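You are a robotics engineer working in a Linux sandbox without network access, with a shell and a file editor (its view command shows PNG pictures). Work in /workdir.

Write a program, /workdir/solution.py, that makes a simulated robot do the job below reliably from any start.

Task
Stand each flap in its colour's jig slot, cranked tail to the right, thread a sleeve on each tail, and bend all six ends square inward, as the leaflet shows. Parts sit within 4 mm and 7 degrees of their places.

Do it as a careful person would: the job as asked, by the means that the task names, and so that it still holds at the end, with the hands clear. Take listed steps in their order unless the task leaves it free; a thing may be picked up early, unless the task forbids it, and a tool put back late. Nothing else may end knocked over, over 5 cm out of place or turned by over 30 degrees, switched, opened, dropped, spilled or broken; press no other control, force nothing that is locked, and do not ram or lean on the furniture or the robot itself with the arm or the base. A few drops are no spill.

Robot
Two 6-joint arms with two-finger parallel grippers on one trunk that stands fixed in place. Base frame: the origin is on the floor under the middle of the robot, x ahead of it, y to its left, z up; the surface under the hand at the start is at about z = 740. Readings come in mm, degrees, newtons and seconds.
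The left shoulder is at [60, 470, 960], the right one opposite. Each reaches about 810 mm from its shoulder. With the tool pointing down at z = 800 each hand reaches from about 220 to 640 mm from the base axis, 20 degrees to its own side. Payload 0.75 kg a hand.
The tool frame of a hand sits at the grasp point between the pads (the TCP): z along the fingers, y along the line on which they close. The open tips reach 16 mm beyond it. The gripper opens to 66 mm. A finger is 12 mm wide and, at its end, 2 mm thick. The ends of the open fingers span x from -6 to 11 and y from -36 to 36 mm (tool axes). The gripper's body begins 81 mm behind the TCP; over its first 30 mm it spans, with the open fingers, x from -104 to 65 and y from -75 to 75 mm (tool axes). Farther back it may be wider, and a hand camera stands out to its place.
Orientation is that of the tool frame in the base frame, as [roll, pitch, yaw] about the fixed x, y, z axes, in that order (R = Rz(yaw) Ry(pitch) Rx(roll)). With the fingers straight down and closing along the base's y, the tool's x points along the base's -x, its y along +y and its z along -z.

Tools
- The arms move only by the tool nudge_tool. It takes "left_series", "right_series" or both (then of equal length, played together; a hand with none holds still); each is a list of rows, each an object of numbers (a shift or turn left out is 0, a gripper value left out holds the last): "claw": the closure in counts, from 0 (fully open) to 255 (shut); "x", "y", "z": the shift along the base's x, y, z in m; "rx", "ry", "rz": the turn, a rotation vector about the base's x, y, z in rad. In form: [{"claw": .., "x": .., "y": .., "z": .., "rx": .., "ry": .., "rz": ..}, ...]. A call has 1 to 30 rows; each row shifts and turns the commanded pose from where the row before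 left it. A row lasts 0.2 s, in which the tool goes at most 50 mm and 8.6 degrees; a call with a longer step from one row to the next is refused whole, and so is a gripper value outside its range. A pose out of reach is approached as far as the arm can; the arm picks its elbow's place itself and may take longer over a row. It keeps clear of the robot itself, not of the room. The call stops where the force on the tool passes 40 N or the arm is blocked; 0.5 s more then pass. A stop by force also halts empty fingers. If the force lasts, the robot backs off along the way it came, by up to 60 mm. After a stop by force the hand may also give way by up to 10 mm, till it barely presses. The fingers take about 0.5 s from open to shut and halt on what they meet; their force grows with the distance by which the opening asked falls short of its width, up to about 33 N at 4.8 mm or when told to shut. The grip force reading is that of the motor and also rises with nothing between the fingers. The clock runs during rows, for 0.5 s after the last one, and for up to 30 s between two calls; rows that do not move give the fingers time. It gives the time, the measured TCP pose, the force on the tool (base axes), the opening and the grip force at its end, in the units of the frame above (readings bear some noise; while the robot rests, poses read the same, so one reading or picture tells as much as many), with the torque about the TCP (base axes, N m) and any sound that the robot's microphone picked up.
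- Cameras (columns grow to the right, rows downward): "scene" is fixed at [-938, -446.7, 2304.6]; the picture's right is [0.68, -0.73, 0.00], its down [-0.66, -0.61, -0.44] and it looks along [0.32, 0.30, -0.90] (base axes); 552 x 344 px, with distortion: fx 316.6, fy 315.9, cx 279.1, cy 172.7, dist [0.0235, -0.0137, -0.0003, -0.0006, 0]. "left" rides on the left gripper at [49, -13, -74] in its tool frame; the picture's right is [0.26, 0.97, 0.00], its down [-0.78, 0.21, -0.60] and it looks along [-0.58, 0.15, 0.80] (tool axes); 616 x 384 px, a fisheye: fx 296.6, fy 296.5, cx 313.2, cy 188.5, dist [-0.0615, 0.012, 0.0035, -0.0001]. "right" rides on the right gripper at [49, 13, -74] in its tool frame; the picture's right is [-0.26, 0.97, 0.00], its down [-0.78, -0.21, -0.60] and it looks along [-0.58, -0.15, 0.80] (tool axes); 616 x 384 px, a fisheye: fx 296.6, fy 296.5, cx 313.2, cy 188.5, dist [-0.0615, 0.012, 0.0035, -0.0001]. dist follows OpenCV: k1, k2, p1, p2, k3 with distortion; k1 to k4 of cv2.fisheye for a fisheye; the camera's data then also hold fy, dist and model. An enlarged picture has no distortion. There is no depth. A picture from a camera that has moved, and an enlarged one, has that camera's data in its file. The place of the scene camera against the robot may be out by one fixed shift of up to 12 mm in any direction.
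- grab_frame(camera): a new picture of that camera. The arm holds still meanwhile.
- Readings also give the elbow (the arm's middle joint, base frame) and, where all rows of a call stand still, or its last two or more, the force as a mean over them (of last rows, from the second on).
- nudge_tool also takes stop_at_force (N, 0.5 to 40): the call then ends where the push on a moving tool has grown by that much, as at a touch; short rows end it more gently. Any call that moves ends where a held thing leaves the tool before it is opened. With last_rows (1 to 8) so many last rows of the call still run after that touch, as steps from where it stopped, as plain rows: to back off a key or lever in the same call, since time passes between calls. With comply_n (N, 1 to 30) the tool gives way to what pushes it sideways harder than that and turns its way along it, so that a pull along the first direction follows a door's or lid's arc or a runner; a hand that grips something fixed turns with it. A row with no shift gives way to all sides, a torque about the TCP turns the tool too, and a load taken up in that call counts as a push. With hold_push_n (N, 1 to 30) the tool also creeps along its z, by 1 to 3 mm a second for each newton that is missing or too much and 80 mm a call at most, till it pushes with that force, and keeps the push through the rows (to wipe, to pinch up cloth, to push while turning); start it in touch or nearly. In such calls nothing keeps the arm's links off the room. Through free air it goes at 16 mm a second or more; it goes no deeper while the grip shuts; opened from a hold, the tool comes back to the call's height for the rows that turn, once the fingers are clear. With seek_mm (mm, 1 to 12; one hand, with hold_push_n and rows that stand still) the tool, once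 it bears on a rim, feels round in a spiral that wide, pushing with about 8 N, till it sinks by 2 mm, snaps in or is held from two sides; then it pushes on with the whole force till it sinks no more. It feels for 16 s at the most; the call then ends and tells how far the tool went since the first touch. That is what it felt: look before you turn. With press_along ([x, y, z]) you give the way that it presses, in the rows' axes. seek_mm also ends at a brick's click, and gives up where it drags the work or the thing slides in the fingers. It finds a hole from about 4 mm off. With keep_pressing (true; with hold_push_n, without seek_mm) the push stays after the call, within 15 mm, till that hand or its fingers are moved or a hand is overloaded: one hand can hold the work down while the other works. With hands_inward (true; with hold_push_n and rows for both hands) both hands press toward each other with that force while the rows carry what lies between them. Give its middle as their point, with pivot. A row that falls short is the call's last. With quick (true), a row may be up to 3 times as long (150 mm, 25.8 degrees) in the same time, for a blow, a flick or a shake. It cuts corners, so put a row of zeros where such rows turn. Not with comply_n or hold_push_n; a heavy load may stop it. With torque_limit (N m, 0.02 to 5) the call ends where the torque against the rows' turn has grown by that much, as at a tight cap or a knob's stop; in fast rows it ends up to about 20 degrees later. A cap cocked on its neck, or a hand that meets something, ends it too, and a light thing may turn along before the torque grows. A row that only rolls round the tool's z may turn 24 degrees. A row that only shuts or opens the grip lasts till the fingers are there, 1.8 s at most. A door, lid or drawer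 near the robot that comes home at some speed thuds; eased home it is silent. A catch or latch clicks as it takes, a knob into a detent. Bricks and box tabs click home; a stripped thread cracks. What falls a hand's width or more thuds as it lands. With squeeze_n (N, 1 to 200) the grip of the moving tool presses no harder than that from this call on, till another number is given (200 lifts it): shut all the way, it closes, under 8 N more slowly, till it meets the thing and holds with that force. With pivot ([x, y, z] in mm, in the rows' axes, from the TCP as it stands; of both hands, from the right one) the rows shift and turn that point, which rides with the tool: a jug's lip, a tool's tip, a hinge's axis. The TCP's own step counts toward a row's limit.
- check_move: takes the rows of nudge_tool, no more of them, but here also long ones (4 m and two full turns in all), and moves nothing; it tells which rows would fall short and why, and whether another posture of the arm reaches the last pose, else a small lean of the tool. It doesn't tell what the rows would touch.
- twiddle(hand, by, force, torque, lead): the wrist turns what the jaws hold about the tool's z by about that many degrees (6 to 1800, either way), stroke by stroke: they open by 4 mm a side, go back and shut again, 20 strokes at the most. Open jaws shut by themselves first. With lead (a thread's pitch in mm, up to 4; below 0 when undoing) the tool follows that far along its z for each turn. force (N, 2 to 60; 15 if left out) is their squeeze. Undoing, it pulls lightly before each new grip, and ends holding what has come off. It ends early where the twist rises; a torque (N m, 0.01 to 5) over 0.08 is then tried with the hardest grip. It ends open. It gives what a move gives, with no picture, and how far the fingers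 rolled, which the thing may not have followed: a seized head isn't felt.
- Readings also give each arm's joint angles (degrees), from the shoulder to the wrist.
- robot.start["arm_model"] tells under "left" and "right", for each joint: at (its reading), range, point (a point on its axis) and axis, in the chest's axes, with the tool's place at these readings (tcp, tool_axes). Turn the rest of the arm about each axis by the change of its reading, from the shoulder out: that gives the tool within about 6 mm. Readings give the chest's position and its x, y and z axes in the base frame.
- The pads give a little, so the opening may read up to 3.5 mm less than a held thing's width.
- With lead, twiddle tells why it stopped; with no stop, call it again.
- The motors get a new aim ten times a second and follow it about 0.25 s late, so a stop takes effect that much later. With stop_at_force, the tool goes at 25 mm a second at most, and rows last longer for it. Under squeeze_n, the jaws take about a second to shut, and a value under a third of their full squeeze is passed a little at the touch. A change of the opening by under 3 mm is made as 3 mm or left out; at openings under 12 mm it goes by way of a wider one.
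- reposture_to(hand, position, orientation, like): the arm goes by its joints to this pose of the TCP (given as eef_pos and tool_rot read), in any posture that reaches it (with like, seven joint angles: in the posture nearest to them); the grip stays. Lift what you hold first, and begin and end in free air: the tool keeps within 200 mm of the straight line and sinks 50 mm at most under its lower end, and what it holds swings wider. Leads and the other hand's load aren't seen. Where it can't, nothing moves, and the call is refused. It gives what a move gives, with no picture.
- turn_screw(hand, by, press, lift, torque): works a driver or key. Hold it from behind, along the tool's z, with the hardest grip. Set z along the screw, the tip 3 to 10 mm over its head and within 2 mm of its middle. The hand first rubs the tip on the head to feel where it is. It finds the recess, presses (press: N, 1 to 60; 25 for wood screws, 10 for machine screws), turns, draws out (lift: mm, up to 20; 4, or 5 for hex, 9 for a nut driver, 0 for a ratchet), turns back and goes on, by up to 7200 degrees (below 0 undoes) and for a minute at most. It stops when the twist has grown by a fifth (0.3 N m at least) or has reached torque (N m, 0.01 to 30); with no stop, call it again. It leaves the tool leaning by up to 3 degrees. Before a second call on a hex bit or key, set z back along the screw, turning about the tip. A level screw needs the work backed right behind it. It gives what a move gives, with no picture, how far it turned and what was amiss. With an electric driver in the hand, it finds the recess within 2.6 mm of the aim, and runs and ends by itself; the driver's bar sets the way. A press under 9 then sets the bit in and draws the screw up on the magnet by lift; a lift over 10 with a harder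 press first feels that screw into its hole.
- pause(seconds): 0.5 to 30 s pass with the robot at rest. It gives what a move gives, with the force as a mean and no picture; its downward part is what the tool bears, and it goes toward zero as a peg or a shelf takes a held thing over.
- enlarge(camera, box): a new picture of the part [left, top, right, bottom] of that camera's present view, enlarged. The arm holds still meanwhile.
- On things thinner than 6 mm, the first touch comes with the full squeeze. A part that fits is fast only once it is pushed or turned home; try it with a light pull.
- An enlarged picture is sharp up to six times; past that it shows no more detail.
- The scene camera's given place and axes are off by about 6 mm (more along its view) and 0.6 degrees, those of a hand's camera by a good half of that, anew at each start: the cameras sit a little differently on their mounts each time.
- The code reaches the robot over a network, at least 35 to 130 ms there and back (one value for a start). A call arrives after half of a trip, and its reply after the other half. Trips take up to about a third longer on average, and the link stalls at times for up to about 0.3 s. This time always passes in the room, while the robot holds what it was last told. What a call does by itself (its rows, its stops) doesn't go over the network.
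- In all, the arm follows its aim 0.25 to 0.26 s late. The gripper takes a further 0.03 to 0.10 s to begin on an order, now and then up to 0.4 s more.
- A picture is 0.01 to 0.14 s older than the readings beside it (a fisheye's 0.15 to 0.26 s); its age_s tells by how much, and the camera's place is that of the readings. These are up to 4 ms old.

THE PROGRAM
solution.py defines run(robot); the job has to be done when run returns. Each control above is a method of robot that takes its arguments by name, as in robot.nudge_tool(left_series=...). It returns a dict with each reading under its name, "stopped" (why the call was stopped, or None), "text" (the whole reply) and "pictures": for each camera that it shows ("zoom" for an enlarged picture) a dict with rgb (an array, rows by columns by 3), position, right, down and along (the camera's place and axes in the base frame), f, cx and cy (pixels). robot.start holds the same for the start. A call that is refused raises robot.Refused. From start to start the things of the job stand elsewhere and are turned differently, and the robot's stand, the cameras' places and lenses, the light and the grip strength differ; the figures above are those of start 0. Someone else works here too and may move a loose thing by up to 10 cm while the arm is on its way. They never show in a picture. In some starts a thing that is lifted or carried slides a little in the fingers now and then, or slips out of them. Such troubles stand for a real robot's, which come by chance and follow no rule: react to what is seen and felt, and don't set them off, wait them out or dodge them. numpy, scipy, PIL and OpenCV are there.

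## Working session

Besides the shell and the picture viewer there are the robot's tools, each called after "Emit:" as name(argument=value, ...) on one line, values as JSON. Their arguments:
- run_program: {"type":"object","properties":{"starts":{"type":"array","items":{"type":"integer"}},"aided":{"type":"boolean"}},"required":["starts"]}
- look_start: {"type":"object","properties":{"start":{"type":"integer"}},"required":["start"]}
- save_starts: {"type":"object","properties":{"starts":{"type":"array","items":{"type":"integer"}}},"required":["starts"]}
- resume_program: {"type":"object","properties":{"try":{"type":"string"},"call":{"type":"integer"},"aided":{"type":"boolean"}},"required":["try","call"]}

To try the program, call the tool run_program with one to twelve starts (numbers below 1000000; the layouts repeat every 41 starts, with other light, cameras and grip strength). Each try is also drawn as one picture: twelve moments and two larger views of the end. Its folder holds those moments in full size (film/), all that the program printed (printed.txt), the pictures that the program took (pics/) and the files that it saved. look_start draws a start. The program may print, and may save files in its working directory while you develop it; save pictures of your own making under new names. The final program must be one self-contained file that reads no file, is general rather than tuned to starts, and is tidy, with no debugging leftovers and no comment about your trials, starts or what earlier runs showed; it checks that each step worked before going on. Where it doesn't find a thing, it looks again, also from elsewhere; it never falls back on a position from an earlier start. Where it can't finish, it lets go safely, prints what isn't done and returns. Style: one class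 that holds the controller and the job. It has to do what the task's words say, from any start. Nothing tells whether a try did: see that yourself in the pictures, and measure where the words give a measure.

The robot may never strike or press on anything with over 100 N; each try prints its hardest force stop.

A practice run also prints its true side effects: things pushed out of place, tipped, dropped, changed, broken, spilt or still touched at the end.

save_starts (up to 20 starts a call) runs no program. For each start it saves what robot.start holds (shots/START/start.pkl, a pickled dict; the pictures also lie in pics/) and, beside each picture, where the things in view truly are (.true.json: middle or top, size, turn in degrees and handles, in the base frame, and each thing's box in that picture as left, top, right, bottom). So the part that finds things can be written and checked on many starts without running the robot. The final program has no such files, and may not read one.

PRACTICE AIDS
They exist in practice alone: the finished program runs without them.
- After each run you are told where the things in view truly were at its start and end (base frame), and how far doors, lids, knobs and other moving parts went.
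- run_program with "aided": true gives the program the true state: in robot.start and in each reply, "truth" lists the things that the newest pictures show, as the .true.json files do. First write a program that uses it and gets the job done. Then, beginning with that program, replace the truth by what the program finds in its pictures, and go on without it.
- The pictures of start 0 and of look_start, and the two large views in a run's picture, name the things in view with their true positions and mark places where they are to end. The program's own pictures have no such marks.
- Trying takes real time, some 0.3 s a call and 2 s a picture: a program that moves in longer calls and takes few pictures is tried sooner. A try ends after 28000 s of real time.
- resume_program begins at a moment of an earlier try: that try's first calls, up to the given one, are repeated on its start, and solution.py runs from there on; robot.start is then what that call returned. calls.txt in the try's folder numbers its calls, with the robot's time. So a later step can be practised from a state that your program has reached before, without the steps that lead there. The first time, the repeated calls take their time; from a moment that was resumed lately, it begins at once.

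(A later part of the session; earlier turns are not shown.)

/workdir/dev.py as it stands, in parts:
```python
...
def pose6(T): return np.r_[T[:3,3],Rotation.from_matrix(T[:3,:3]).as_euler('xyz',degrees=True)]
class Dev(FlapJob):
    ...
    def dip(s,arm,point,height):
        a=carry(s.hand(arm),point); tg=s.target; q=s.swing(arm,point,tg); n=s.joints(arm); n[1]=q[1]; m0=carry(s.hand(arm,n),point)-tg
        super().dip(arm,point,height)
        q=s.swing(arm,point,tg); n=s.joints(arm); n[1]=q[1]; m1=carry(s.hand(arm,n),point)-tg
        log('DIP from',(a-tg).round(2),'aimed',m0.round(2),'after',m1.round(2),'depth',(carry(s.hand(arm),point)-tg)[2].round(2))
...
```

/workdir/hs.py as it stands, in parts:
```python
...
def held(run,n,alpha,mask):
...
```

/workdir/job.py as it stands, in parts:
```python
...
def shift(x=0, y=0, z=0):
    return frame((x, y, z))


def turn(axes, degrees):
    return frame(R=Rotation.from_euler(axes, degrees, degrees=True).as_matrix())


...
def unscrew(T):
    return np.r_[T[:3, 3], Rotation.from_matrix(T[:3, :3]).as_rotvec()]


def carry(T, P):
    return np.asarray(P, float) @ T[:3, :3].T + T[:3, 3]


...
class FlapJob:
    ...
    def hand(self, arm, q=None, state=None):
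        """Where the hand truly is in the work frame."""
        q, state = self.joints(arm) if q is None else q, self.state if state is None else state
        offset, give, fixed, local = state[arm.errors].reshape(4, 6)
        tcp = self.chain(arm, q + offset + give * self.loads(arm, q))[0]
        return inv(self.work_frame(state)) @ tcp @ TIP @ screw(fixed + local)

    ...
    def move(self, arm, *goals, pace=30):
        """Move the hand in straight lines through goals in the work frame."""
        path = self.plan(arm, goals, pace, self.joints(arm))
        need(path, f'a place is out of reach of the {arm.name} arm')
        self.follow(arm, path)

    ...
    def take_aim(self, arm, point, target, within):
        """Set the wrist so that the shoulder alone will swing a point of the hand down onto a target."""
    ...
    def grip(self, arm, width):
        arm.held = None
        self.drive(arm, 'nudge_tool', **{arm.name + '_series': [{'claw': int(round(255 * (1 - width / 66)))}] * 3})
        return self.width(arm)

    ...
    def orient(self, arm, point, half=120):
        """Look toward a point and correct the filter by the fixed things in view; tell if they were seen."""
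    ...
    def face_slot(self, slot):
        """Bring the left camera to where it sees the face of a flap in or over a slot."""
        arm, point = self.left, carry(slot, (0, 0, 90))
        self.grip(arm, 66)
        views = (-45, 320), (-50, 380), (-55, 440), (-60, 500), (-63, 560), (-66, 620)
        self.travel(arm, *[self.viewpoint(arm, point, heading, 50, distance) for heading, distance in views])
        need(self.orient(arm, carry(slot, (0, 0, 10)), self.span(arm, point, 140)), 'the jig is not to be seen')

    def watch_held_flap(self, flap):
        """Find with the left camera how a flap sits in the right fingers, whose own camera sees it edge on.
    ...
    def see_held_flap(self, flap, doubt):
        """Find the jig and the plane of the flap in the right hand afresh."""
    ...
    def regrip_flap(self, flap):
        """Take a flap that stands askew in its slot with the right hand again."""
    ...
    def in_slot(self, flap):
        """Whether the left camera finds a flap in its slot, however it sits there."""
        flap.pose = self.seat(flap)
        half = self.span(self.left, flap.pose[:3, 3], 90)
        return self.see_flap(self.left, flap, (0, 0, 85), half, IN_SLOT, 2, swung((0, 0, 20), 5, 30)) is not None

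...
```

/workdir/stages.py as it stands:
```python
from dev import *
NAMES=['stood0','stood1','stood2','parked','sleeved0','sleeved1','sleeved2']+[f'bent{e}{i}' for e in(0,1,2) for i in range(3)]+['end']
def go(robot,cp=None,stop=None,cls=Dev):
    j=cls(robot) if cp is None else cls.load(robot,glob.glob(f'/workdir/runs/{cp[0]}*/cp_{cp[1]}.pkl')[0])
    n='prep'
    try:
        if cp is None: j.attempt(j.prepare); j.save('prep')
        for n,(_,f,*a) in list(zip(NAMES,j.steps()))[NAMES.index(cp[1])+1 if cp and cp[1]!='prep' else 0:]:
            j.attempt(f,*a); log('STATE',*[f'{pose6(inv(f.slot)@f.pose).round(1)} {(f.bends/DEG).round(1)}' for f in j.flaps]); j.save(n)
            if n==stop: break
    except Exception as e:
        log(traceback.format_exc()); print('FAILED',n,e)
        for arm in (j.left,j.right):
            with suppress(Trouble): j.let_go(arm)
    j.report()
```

View /workdir/v.png

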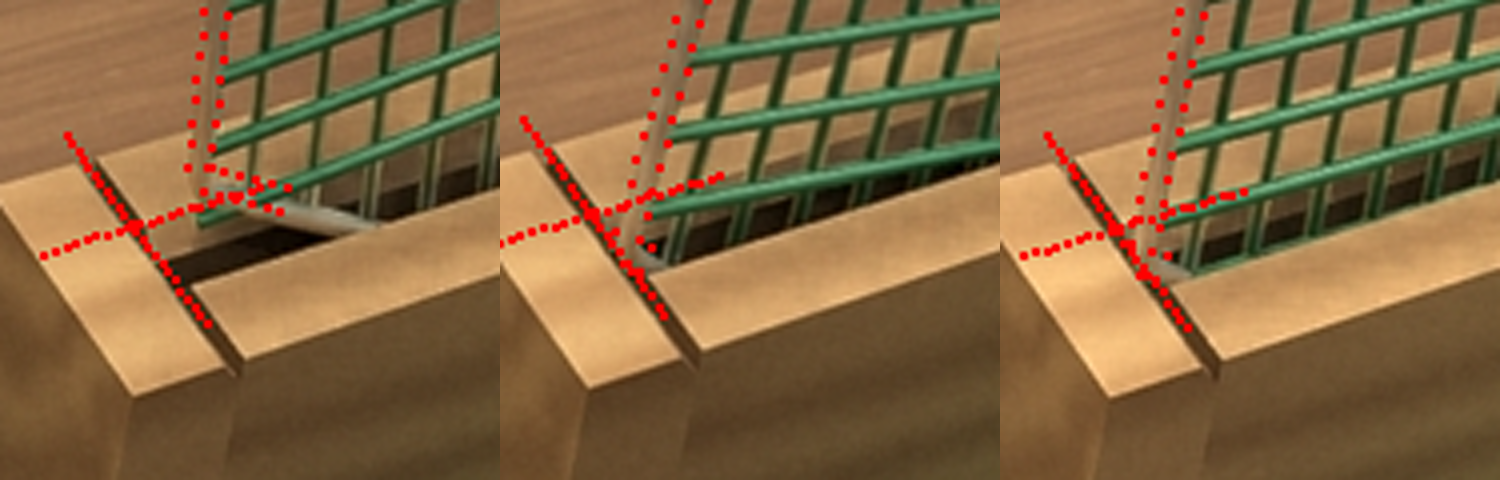

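```bash
cd /workdir && grep CHECKPOINT runs/039_start27340/log.txt && cat > jamx.py <<'E'
from stages import *
class Done(Exception): pass
def make(cases):
  class J(Dev):
    def once(s,flap,bias,depth,tipped):
        arm=s.right; slot=flap.slot@bias
        s.move(arm, shift(z=SLOT_DEPTH + 9) @ slot @ tipped @ inv(arm.held), pace=10)
        s.see_held_flap(flap, 0.3)
        foot, mouth = arm.held[:3, 3], carry(slot, tipped[:3, 3] + (0, 0, SLOT_DEPTH - 0.5))
        s.take_aim(arm, foot, mouth, 0.7)
        s.dip(arm, foot, mouth[2] - 8)
        s.see_held_flap(flap, 0.3)
        h=s.watch_held_flap(flap); a=pose6(inv(flap.slot)@flap.pose).round(1)
        if h < SLOT_DEPTH - 4 + bias[2,3]:
            s.move(arm, shift(z=depth) @ slot @ tipped @ inv(arm.held), slot @ inv(arm.held), pace=8)
            s.watch_held_flap(flap)
        P=inv(flap.slot)@flap.pose
        return P[2,3]<5, f'{a[:3]} end {pose6(P).round(1)[[0,2,4]]} corner {carry(P,(-42,0,13)).round(1)}'
    def insert_flap(s,flap):
        arm, slot, flap.carried = s.right, flap.slot, True
        s.move(arm, shift(-70, 0, 170) @ slot @ inv(arm.held))
        s.move(arm, shift(z=65) @ slot @ TIPPED @ inv(arm.held))
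        s.orient(arm, carry(slot, (0, 0, SLOT_DEPTH)), 130)
        s.face_slot(slot); s.watch_held_flap(flap); s.see_held_flap(flap, 1)
        for b,depth,(tx,ta) in cases:
            ok,txt=s.once(flap,shift(*b[:3])@turn('z',b[3]),depth,shift(tx)@turn('y',ta))
            print(b,depth,tx,ta,'ok ' if ok else 'JAM',txt)
            if norm(unscrew(arm.held@RIGHT_GRIP)[3:])>9*DEG or not ok:
                for _ in range(5):
                    if s.once(flap,shift(),12,TIPPED)[0]: break
                    print('   reset jam')
                s.grip(arm,30); s.move(arm,s.hand(arm)@shift(z=-70)); s.in_slot(flap); s.regrip_flap(flap); s.watch_held_flap(flap); s.see_held_flap(flap,1)
        raise Done('done')
  return J
E
cat > solution.py <<'E'
import sys; sys.path.insert(0,'/workdir')
from jamx import *
B=[(-2,0,0,0),(-2,0,3,0),(-3.5,0,0,0),(2,0,0,0),(3.5,0,0,0),(0,-1.5,0,0),(0,1.5,0,0),(0,0,0,3),(0,0,0,-3)]
def run(robot): go(robot,cp=('039_start27340','prep'),stop='stood0',cls=make([(b,d,t) for b in B for d,t in((16,(2.8,-5)),(12,(2.8,-5)),(13,(4.5,-8)))]))
E
```

```text
CHECKPOINT prep call 41
CHECKPOINT stood0 call 87
```

```bash
cd /workdir && ls && cat solution.py && cmp job.py old/job_h_final038.py && cat jamx.py
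```

```text
__pycache__
base.py
best.py
cal.py
dev.py
drop.py
ed.py
fake.py
fing.py
fing2.py
fit4.py
fitlib.py
geo.py
hs.py
jam.py
jam2.py
jamx.py
job.py
kin.py
kin2.py
kin2gap.py
kin3.py
kin4.py
lg.sh
mont.py
mv.py
off.py
old
ov.py
peek.py
pics
poses.pkl
poses2.pkl
pz.py
rp.py
rp2.py
runs
sheet.py
sheetg.py
shots
solution.py
st.py
st2.py
st3.py
stages.py
start0
stub.py
sumlog.py
t1.py
t2.py
t3.py
t4.py
t5.py
t6.py
t7.py
t8.py
tl.py
v.png
v2.png
import sys; sys.path.insert(0,'/workdir')
from jamx import *
B=[(-2,0,0,0),(-2,0,3,0),(-3.5,0,0,0),(2,0,0,0),(3.5,0,0,0),(0,-1.5,0,0),(0,1.5,0,0),(0,0,0,3),(0,0,0,-3)]
def run(robot): go(robot,cp=('039_start27340','prep'),stop='stood0',cls=make([(b,d,t) for b in B for d,t in((16,(2.8,-5)),(12,(2.8,-5)),(13,(4.5,-8)))]))
from stages import *
class Done(Exception): pass
def make(cases):
  class J(Dev):
    def once(s,flap,bias,depth,tipped):
        arm=s.right; slot=flap.slot@bias
        s.move(arm, shift(z=SLOT_DEPTH + 9) @ slot @ tipped @ inv(arm.held), pace=10)
        s.see_held_flap(flap, 0.3)
        foot, mouth = arm.held[:3, 3], carry(slot, tipped[:3, 3] + (0, 0, SLOT_DEPTH - 0.5))
        s.take_aim(arm, foot, mouth, 0.7)
        s.dip(arm, foot, mouth[2] - 8)
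        s.see_held_flap(flap, 0.3)
        h=s.watch_held_flap(flap); a=pose6(inv(flap.slot)@flap.pose).round(1)
        if h < SLOT_DEPTH - 4 + bias[2,3]:
            s.move(arm, shift(z=depth) @ slot @ tipped @ inv(arm.held), slot @ inv(arm.held), pace=8)
            s.watch_held_flap(flap)
        P=inv(flap.slot)@flap.pose
        return P[2,3]<5, f'{a[:3]} end {pose6(P).round(1)[[0,2,4]]} corner {carry(P,(-42,0,13)).round(1)}'
    def insert_flap(s,flap):
        arm, slot, flap.carried = s.right, flap.slot, True
        s.move(arm, shift(-70, 0, 170) @ slot @ inv(arm.held))
        s.move(arm, shift(z=65) @ slot @ TIPPED @ inv(arm.held))
        s.orient(arm, carry(slot, (0, 0, SLOT_DEPTH)), 130)
        s.face_slot(slot); s.watch_held_flap(flap); s.see_held_flap(flap, 1)
        for b,depth,(tx,ta) in cases:
            ok,txt=s.once(flap,shift(*b[:3])@turn('z',b[3]),depth,shift(tx)@turn('y',ta))
            print(b,depth,tx,ta,'ok ' if ok else 'JAM',txt)
            if norm(unscrew(arm.held@RIGHT_GRIP)[3:])>9*DEG or not ok:
                for _ in range(5):
                    if s.once(flap,shift(),12,TIPPED)[0]: break
                    print('   reset jam')
                s.grip(arm,30); s.move(arm,s.hand(arm)@shift(z=-70)); s.in_slot(flap); s.regrip_flap(flap); s.watch_held_flap(flap); s.see_held_flap(flap,1)
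        raise Done('done')
  return J
```

```bash
cd /workdir && sed -n 1,480p job.py
```

```text
"""Stand three flaps in their jig, thread a sleeve on each tail and bend the six ends inward.

Lengths are in mm. The work frame has its origin in the middle of the jig plate's top, x away
from the robot and z up. A hand's frame has the tool's axes and its origin between the fingertips.
A flap's frame has its origin in the middle of its foot, x toward the tail and z up.
"""
from contextlib import suppress
from types import SimpleNamespace

import cv2
import numpy as np
from numpy.linalg import inv, norm
from scipy.linalg import block_diag
from scipy.optimize import linear_sum_assignment
from scipy.spatial.transform import Rotation

DEG = np.pi / 180


# ---------------------------------------------------------------- poses

def frame(p=(0, 0, 0), R=np.eye(3)):
    T = np.eye(4)
    T[:3, :3], T[:3, 3] = R, p
    return T


def shift(x=0, y=0, z=0):
    return frame((x, y, z))


def turn(axes, degrees):
    return frame(R=Rotation.from_euler(axes, degrees, degrees=True).as_matrix())


def screw(x):
    """The pose for a shift x[:3] and a rotation vector x[3:6]."""
    return frame(x[:3], cv2.Rodrigues(np.array(x[3:6], float))[0])


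def unscrew(T):
    return np.r_[T[:3, 3], Rotation.from_matrix(T[:3, :3]).as_rotvec()]


def carry(T, P):
    return np.asarray(P, float) @ T[:3, :3].T + T[:3, 3]


def unit(v):
    return v / np.maximum(norm(v, axis=-1, keepdims=True), 1e-9)


def pointing(place, heading, tilt):
    """A hand at a place that points along a heading, tilted up from straight down, camera below."""
    return frame(place) @ turn('z', heading) @ turn('y', 180 - tilt)


def spread(*sigmas):
    return np.diag(np.hstack(sigmas) ** 2)


def about(point, cov):
    """The covariance of a pose whose turns in cov are about a point other than its origin."""
    jacobian = np.eye(len(cov))
    jacobian[:3, 3:6] = np.cross(np.eye(3), point)
    return jacobian @ cov @ jacobian.T


def along(pose, cov):
    """The covariance, in a pose's own axes, of shifts and turns that cov gives in the axes round it."""
    axes = block_diag(pose[:3, :3], pose[:3, :3])
    return axes.T @ cov @ axes


def slopes(function, x, steps):
    """The Jacobian of a function by finite steps, one column for each row of steps."""
    base = function(x)
    return np.array([(function(x + 1e-3 * step) - base) * 1e3 for step in steps]).T


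# ---------------------------------------------------------------- outlines
# An outline has a row for each sample of an edge or a wire: place (0:3), direction (3:6), the
# normals of the faces that meet there (6:12; zero if it shows all round) and the wire's radius (12).

def line(a, b, faces=((0, 0, 0), (0, 0, 0)), radius=0.0, step=3.0):
    a, b = np.array(a, float), np.array(b, float)
    n = max(1, round(norm(b - a) / step))
    rest = np.r_[unit(b - a), faces[0], faces[1], radius]
    return np.c_[a + np.outer((np.arange(n) + 0.5) / n, b - a), np.tile(rest, (n, 1))]


def box(low, high, step=3.0):
    """The outline of a box that stands on something, or of a label if it is flat."""
    (x0, y0, z0), (x1, y1, z1) = low, high
    corners = [(x0, y0), (x1, y0), (x1, y1), (x0, y1)]
    sides = [(0, -1, 0), (1, 0, 0), (0, 1, 0), (-1, 0, 0)]
    rows = []
    for i, side in enumerate(sides):
        a, b = corners[i], corners[(i + 1) % 4]
        rows.append(line((*a, z1), (*b, z1), ((0, 0, 1), side), step=step))
        if z1 > z0:
            rows.append(line((*a, z0), (*b, z0), (side, side), step=step))
            rows.append(line((*a, z0), (*a, z1), (side, sides[i - 1]), step=step))
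    return np.vstack(rows)


def wire(points, radius, step=2.0):
    """A wire through points (x, z) of a flap's plane."""
    return np.vstack([line((a[0], 0, a[1]), (b[0], 0, b[1]), radius=radius, step=step)
                      for a, b in zip(points, points[1:])])


def ring(radius, height, faces, sides=12, per_side=3):
    """A regular polygon round the z axis; each face's normal is given by its outward and upward parts."""
    x, y = radius * np.cos(np.pi / sides), radius * np.sin(np.pi / sides)
    side = line((x, -y, height), (x, y, height), [(out, 0, up) for out, up in faces], step=2 * y / per_side)
    return np.vstack([placed(turn('z', 360 * k / sides), side) for k in range(sides)])


def placed(T, outline):
    turned = outline[:, 3:12].reshape(-1, 3) @ T[:3, :3].T
    return np.c_[carry(T, outline[:, :3]), turned.reshape(-1, 9), outline[:, 12]]


def in_sight(eye, outline, solids):
    """Which samples face the eye and lie behind none of the solids, each a pose and a box in it."""
    to_eye = unit(eye - outline[:, :3])
    facing = np.maximum((to_eye * outline[:, 6:9]).sum(1), (to_eye * outline[:, 9:12]).sum(1))
    seen = (facing > 0.08) | ~outline[:, 6:12].any(1)
    for pose, low, high in solids:
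        origin = carry(inv(pose), eye)
        ray = carry(inv(pose), outline[:, :3]) - origin + 1e-9
        a, b = (np.add(low, 0.4) - origin) / ray, (np.subtract(high, 0.4) - origin) / ray
        near, far = np.minimum(a, b).max(1), np.maximum(a, b).min(1)
        seen &= (near > far) | (near > 1) | (far < 0)
    return seen


def finger_corners(width, side, back):
    """A finger's cross-section at some way back from its tip: inner and outer far, inner and outer near."""
    inner, outer = width / 2 - 0.2 + 0.099 * back, width / 2 + 1.52 + 0.459 * back
    return np.array([(x, side * y, -back) for x in (-4.92 - 0.358 * back, 4.92 + 0.189 * back) for y in (inner, outer)])


def finger_outline(width):
    rows = []
    for side in (1, -1):
        tip, root = finger_corners(width, side, 0), finger_corners(width, side, 36)
        rows += [line(tip[0], root[0], step=1.5), line(tip[3], root[3], step=1.5),
                 line(tip[0], tip[2], step=0.7), line(tip[2], tip[3], step=0.8)]
    return np.vstack(rows)


# ---------------------------------------------------------------- fitting outlines to enlarged pictures

def pixels(pic, P):
    """Where points, given in the camera's axes, lie in the picture."""
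    return P[..., :2] / np.maximum(P[..., 2:3], 1.0) * pic.f + pic.centre


def drawn(pic, outline):
    """Pixels, normals and half widths of an outline given in the camera's axes."""
    uv = pixels(pic, outline[:, :3])
    normal = unit(pixels(pic, outline[:, :3] + 0.1 * outline[:, 3:6]) - uv)[:, ::-1] * (1, -1)
    across = unit(np.cross(outline[:, :3], outline[:, 3:6])) * outline[:, 12:]
    return uv, normal, np.abs(((pixels(pic, outline[:, :3] + across) - uv) * normal).sum(1))


def sample(image, uv, border=cv2.BORDER_REPLICATE):
    grid = np.asarray(uv, np.float32).reshape(len(uv), -1, 2)
    out = cv2.remap(image, grid[..., 0], grid[..., 1], cv2.INTER_LINEAR, borderMode=border)
    return out.reshape(uv.shape[:-1] + image.shape[2:])


def unmasked(pic, uv):
    return sample(pic.free, uv, cv2.BORDER_CONSTANT) > 0.5


def tones(rgb):
    """Log brightness and two colour contrasts, so that light and shade matter little."""
    r, g, b = cv2.split(np.log(cv2.GaussianBlur(rgb.astype(np.float32), (0, 0), 0.8) + 25))
    return np.dstack([(r + g + b) / 3, 1.2 * (r - b), 2 * g - r - b])


def responses(pic, uv, normal, half, offsets):
    """How much the picture looks like each sample's edge or wire at each offset along its normal."""
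    tangent = normal[:, ::-1] * (1, -1)

    def contrast(at):
        middle = uv[:, None] + at[..., None] * normal[:, None]
        change = sum(side * sample(pic.tones, middle + (k * tangent + side * normal)[:, None])
                     for k in (-2, 0, 2) for side in (1, -1))
        return norm(change, axis=-1) / 3

    half = np.where(half > 0, np.maximum(half, 1.2), 0)[:, None]
    first = contrast(offsets - half)
    return np.sqrt(first * contrast(offsets + half)) if half.any() else first


def match(pic, outline, reach):
    """The nearest good match across each sample: its pixel, the normal and a weight."""
    uv, normal, half = drawn(pic, outline)
    step = max(0.5, reach / 16)
    offsets = np.arange(-16, 17) * step
    r = responses(pic, uv, normal, half, offsets)
    peak = np.pad((r[:, 1:-1] >= r[:, :-2]) & (r[:, 1:-1] > r[:, 2:]), ((0, 0), (1, 1)))
    merit = peak * r / (r + 0.25) * np.exp(-0.5 * (offsets / (0.6 * reach)) ** 2)
    i, k = np.arange(len(uv)), np.clip(merit.argmax(1), 1, len(offsets) - 2)
    a, b, c = r[i, k - 1], r[i, k], r[i, k + 1]
    vertex = np.clip(0.5 * (a - c) / np.minimum(a - 2 * b + c, -1e-6), -0.5, 0.5)
    found = uv + (offsets[k] + step * vertex)[:, None] * normal
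    return found, normal, (merit[i, k] > 0) * unmasked(pic, uv) * unmasked(pic, found) * b ** 2 / (b ** 2 + 0.08 ** 2)


def on_edges(pic, outline):
    """How many samples of an outline, given in the camera's axes, lie on edges."""
    found, normal, weight = match(pic, outline, 3)
    return weight[np.abs(((pixels(pic, outline[:, :3]) - found) * normal).sum(1)) < 1.5].sum()


def peaks(score, count, size):
    """The indices of the highest local maxima of a 2-D array."""
    tops = np.argwhere(score >= cv2.dilate(score, np.ones((size, size))))
    return tops[np.argsort(-score[tuple(tops.T)])[:count]]


def best_shifts(pic, outline, reach, count):
    """The shifts of a whole outline in the picture that lay it best on edges."""
    uv, normal, half = drawn(pic, outline[::max(1, len(outline) // 300)])
    offsets = np.arange(-int(1.5 * reach), int(1.5 * reach) + 1.0)
    r = responses(pic, uv, normal, half, offsets)
    r = cv2.GaussianBlur(r / (r + 0.15), (0, 0), sigmaX=2.0, sigmaY=0.01)
    grid = np.stack(np.meshgrid(*[np.arange(-reach, reach + 1, 2.0)] * 2), -1)
    index = np.clip(np.rint(grid @ normal.T - offsets[0]).astype(int), 0, len(offsets) - 1)
    score = r[np.arange(len(uv)), index].mean(-1) * (1 - 0.15 * (norm(grid, axis=-1) / reach) ** 2)
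    return [grid[i, j] for i, j in peaks(score, count, 5)]


def fit(pic, model, cov, tries=3, draws=0, enough=0.8):
    """Fit an outline, given in the camera's axes by model(x), to a picture; x is 0 within cov beforehand.

    The result has x, its covariance, the share of the unmasked samples that lie on edges and their count. The search
    begins at 0 and at so many tries of a shift in the picture; till the share is enough, also at so many draws of x.
    """
    root, zero = np.linalg.cholesky(cov), np.zeros(len(cov))
    eye = np.eye(len(cov))
    first = model(zero)
    best = SimpleNamespace(x=zero, cov=cov, share=0.0, count=0, merit=-np.inf, outline=first)
    keep = (first[:, 2] > 15) & (np.abs(pixels(pic, first[:, :3]) / len(pic.rgb) - 0.5).max(1) < 0.65)
    shown = unmasked(pic, pixels(pic, first[:, :3]))[keep]
    if shown.sum() < 8:
        return best

    def spots(y):
        return pixels(pic, model(root @ y)[keep, :3])

    def step(y, found, normal, weight, reach):
        def misses(y):
            return ((spots(y) - found) * normal).sum(1)
        miss, jacobian, change = misses(y), slopes(misses, y, eye), zero
        for part in (2, 3, 4, 5):
            off = (miss + jacobian @ change) / max(reach / part, 0.6)
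            w = weight / (1 + off ** 2) ** 2 / max(reach / 3, 1.5) ** 2
            information = jacobian.T @ (jacobian * w[:, None]) + eye
            change = -np.linalg.solve(information, jacobian.T @ (w * miss) + y)
        return y + change, information, np.abs(miss + jacobian @ change)

    def refined(y, reaches):
        for reach in reaches:
            found, normal, weight = match(pic, model(root @ y)[keep], reach)
            y, information, miss = step(y, found, normal, weight, reach)
        count = unmasked(pic, spots(y)).sum()
        share = (weight * (miss < 1.5)).sum() / max(count, 0.7 * shown.sum())
        return SimpleNamespace(x=root @ y, cov=root @ inv(information) @ root.T, share=share, count=count,
                               merit=share - 0.003 * y @ y, outline=model(root @ y)[keep])

    motion = slopes(lambda y: spots(y)[shown].ravel(), zero, eye)
    doubt = 3 * np.sqrt(2 * np.mean((motion ** 2).sum(1)))
    coarse, fine = [r for r in (20, 14, 10) if r < doubt / 2], [7, 5, 3, 3]
    best = refined(zero, fine)
    if not tries:
        return best
    for start in (zero, *np.random.default_rng(0).normal(size=(draws, len(cov)))):
        for offset in best_shifts(pic, model(root @ start)[keep][shown], np.clip(doubt, 6, 110), tries):
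            y = start + np.linalg.solve(motion.T @ motion + eye * shown.sum(), motion.T @ np.tile(offset, shown.sum()))
            best = best_of([best, refined(y, coarse + fine)])
        if best.share > enough - 0.2 * (doubt < 30):
            break
    return best


def best_of(fits):
    return max(fits, key=lambda found: found.merit)


def likely_poses(pic, camera, outline, poses, xs, ys, slack, count):
    """The poses, shifted over a grid, at which an outline lies best on a picture's edges, give or take slack pixels."""
    dx, dy = (cv2.Sobel(pic.tones, cv2.CV_32F, *order) / 4 for order in ((1, 0), (0, 1)))
    across = np.array([norm(np.cos(a) * dx + np.sin(a) * dy, axis=-1) for a in np.arange(12) * np.pi / 12], np.float32)
    edges = np.maximum(across - 1.5 * np.roll(across, 6, 0), 0)
    edges = [cv2.GaussianBlur(cv2.dilate(e / (e + 0.2), np.ones((2 * slack + 1,) * 2)), (0, 0), slack) for e in edges]
    edges = np.array([e - cv2.GaussianBlur(e, (0, 0), 12) for e in edges]) * pic.free
    score = np.zeros((len(poses), len(xs), len(ys)), np.float32)
    for k, pose in enumerate(poses):
        seen = placed(inv(camera) @ pose, outline(pose))
        for i, x in enumerate(xs):
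            P = seen[:, :3] + x * camera[0, :3] + ys[:, None, None] * camera[1, :3]
            uv = pixels(pic, P)
            tangent = pixels(pic, P + 0.1 * seen[:, 3:6]) - uv
            way = np.rint(np.arctan2(tangent[..., 1], tangent[..., 0]) * 12 / np.pi + 6).astype(int) % 12
            u, v = np.clip(np.rint(uv), 0, len(pic.rgb) - 1).astype(int).transpose(2, 0, 1)
            score[k, i] = edges[way, v, u].mean(1)
    return [shift(xs[i], ys[j]) @ poses[score[:, i, j].argmax()] for i, j in peaks(score.max(0), count, 7)]


# ---------------------------------------------------------------- the things of the job

SLOTS = [shift(0, y, 4) @ turn('z', -90) for y in (130, 0, -130)]
RACKS = [shift(-30, y, -12) for y in (260, 325, 390)]
SLOT_DEPTH = 30
SOLIDS = ([(shift(), (-44.7, -194.6, -12), (44.7, 194.6, 0)), (shift(-30, -330), (-17.7, -90, -12), (17.7, 90, -2))]
          + [(slot, (-52, -12, -4), (52, 12, SLOT_DEPTH)) for slot in SLOTS]
          + [(rack, (-50, -8.8, 0), (50, 8.8, 22)) for rack in RACKS])
LABEL = (-30, -38, -4), (30, -17, -4)
BOARD = (-190, -440, -12), (130, 440, -12)
TABLE = -30
FURNITURE = np.vstack([placed(pose, box(low, high)) for pose, low, high in SOLIDS]
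                      + [placed(slot, box(*LABEL)) for slot in SLOTS] + [box(*BOARD, step=12)])

WIRE, PITCH = 0.95, 6.35
MESH = (-42, -2, 0), (42, 2, 78)
CORNERS = [(-40, 106), (-40, 16), (-15, 1), (20, 1), (40, 12), (40, 75.7), (34.7, 83.5), (50, 92.5), (50, 124)]
FRAME = np.vstack([wire(CORNERS, WIRE), wire([(-38, 76.5), (38, 76.5)], 0.6, step=PITCH / 2)])
END_LENGTH = 32.4
END = np.vstack([wire([(0, 0), (0, END_LENGTH - 1)], WIRE), ring(WIRE, END_LENGTH, ((0, 1), (1, 0)), 10, 1)])
TAIL, LEG = 0, 1
PIVOTS = [shift(50, 0, 124), shift(-40, 0, 106)]
INWARD = [-1, 1]
SLEEVE_SEAT = shift(50, 0, 98.7) @ turn('y', 9)

STRIP, SPARE_PLACE = np.array([-30, -330, -2]), np.array([55, -340, -12])
SLEEVE_HALF, SLEEVE_RADIUS, CHAMFER = 7.58, 4.75, 0.77
SLEEVE_END = np.vstack([ring(SLEEVE_RADIUS, SLEEVE_HALF - CHAMFER, ((1, 0), (0.7, 0.7))),
                        ring(4.07, SLEEVE_HALF, ((0, 1), (0.5, 0.87))),
                        ring(2.52, SLEEVE_HALF, ((0, 1), (0, 1)), per_side=2),
                        ring(2.15, SLEEVE_HALF - 0.39, ((-0.2, 0.98), (-0.2, 0.98)), per_side=2)])
SLEEVE = np.vstack([SLEEVE_END, placed(turn('x', 180), SLEEVE_END)])
SLEEVE_RESTS = [shift(z=SLEEVE_HALF)] + [shift(z=SLEEVE_RADIUS) @ turn('yz', (90, yaw)) for yaw in range(0, 180, 12)]


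def end_pose(end, bend):
    """The frame of a flap's end, bent inward by an angle in radians."""
    return PIVOTS[end] @ screw((0, 0, 0, 0, INWARD[end] * bend, 0))


def flap_outline(bends):
    return np.vstack([FRAME] + [placed(end_pose(end, bends[end]), END) for end in (TAIL, LEG)])


def flap_void(bends):
    """Where the mesh and the ends would go on if the flap were higher than thought."""
    beyond = wire([(0, END_LENGTH + 1), (0, END_LENGTH + PITCH)], WIRE, step=1)
    return np.vstack([wire([(-36, 76.5 + PITCH), (28, 76.5 + PITCH)], 0.6, step=PITCH / 2)]
                     + [placed(end_pose(end, bends[end]), beyond) for end in (TAIL, LEG)])


def upright(pose):
    """A standing flap's pose without its sideways lean."""
    return pose @ shift(z=10) @ screw((0, 0, 0, -np.arcsin(pose[2, 1]), 0, 0)) @ shift(z=-10)


def pinched(held):
    """A flap's pose in a hand once the fingers have pulled its plane into their own."""
    held = screw(np.r_[0, 0, 0, np.cross(held[:3, 1], (0, np.sign(held[1, 1]), 0))]) @ held
    return shift(y=-held[1, 3]) @ held


def swung(point, step, most):
    """Turns of a flap in its own plane about a point, the smaller ones first."""
    angles = sorted(np.arange(-most, most + 1, step), key=abs)[1:]
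    return [frame(point) @ turn('y', angle) @ inv(frame(point)) for angle in angles]


def sleeve_outline(eye):
    """A sleeve's outline as seen from an eye in its own frame, which has its origin in its middle."""
    angles = (np.arange(12) + 0.5) * np.pi / 6
    corners = SLEEVE_RADIUS * np.c_[np.cos(angles), np.sin(angles), 0 * angles]
    bearing = np.cross(corners, eye)[:, 2] / ((eye - corners)[:, :2] @ eye[:2] + 1e-6)
    length = np.array([0, 0, SLEEVE_HALF - CHAMFER])
    sides = [line(corners[k] - length, corners[k] + length, step=1) for k in (bearing.argmin(), bearing.argmax())]
    return np.vstack(sides + [SLEEVE[in_sight(eye, SLEEVE, ())]])


def ground(point):
    """The height of whatever lies under a point."""
    tops = [TABLE]
    for pose, low, high in (*SOLIDS, (shift(), *BOARD)):
        x, y, _ = carry(inv(pose), point)
        if low[0] < x < high[0] and low[1] < y < high[1]:
            tops.append(pose[2, 3] + high[2])
    return max(tops)


def stands(sleeve):
    return abs(sleeve[2, 2]) > 0.7


def resting(sleeve, eye):
    """A sleeve's pose, moved along the line of sight until it rests on what is under it."""
    place = sleeve[:3, 3]
    height = ground(place) + (SLEEVE_HALF if stands(sleeve) else SLEEVE_RADIUS)
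    return frame((place - eye) * (height - place[2]) / (place - eye)[2]) @ sleeve


def on_ground(sleeve, doubt):
    """The covariance of a resting sleeve whose place is known within a doubt."""
    return along(sleeve, spread([doubt] * 3, [0.3 * DEG] * 2, (0.3 if stands(sleeve) else 5) * DEG))


def fit_flap(pic, flap, solids, cov, bend_cov, guesses):
    """The best fit of a flap near its last pose, with its true pose and bends, or None.

    Where the flap is not plainly there, the guesses for how it has moved are tried too.
    """
    def fitted(pose, tries):
        shown = in_sight(pic.camera[:3, 3], placed(pose, flap_outline(flap.bends)), solids)
        found = fit(pic, lambda x: placed(inv(pic.camera) @ pose @ screw(x), flap_outline(flap.bends + x[6:])[shown]),
                    block_diag(cov, bend_cov), tries)
        found.pose, found.bends, found.cov = pose @ screw(found.x), flap.bends + found.x[6:], found.cov[:6, :6]
        moved = unscrew(inv(flap.pose) @ found.pose)
        strays = on_edges(pic, placed(inv(pic.camera) @ found.pose, flap_void(found.bends))) / max(found.count, 60)
        found.good = found.share > 0.5 and found.count >= 25
        found.merit = found.good + found.share - strays - min(0.003 * moved @ inv(cov) @ moved, 0.06)
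        return found

    fits = []
    for guess in (shift(), *guesses):
        fits.append(fitted(flap.pose @ guess, 3))
        if fits[-1].good and fits[-1].share > 0.7:
            break
    if cov[2, 2] > 1:
        fits += [fitted(best_of(fits).pose @ shift(z=z), 0) for z in (-PITCH, PITCH)]
    return best_of(fits) if best_of(fits).good else None


def fit_sleeve(pic, pose, cov):
    """The best fit of a sleeve near a pose, whichever way its flats are turned, with its true pose."""
    fits = []
    for roll in (0, 10, 20):
        rolled = turn('z', roll)
        outline = placed(rolled, sleeve_outline(carry(inv(pose @ rolled), pic.camera[:3, 3])))
        fits.append(fit(pic, lambda x: placed(inv(pic.camera) @ pose @ screw(x), outline), cov, tries=2))
    found = best_of(fits)
    found.pose, found.good = pose @ screw(found.x), found.share > 0.52 and found.count > 40
    return found


def colour(pic, points):
    return np.median(sample(pic.tones, pixels(pic, carry(inv(pic.camera), points))[:, None])[:, 0], axis=0)


# ---------------------------------------------------------------- the robot

JOINTS = [0, 1, 3, 4, 5, 6]
TIP = shift(4, 0, 15.7)
PLATFORM_EDGE = line((200, -700, 845), (200, 700, 845), step=20)
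MASSES = np.array([0, 0.8, 0.35, 0.35, 0.1, 0.75])
SAG = np.array([0, 0.165, 0.17, 0.45, 0.25, 0]) * DEG
FRICTION = np.array([0.27, 0.12, 0.24, 0.18, 0.17, 0.28]) * DEG
LOAD_FRICTION = np.array([0, 0.095, 0.07, 0, 0, 0]) * DEG
LOCAL_ERROR = spread([0.7] * 3, [0.25 * DEG] * 3)
ARM_ERROR = block_diag(spread([1 * DEG] * 3, [2.2 * DEG] * 3), spread([0.3 * DEG] * 3, [1 * DEG] * 3),
                       spread([1] * 3, [0.35 * DEG] * 3), LOCAL_ERROR)
WORK_ERROR = spread(30, 30, 3, 0.1 * DEG, 0.1 * DEG, 4 * DEG)

LEFT_GRIP, RIGHT_GRIP = pointing((-8, 0, 58), 0, 48), pointing((25, 0, 48), 180, 47)
PLIERS = [turn('z', yaw) @ pointing((0, 5.5, 20), 90, 90 - tilt) for tilt in (0, 12) for yaw in (0, -7, 7, -14, 14)]
TIPPED = shift(2.8) @ turn('y', -5)
STAND_OFF = shift(z=-55)
OVERBEND = [5 * DEG, 4 * DEG]
```

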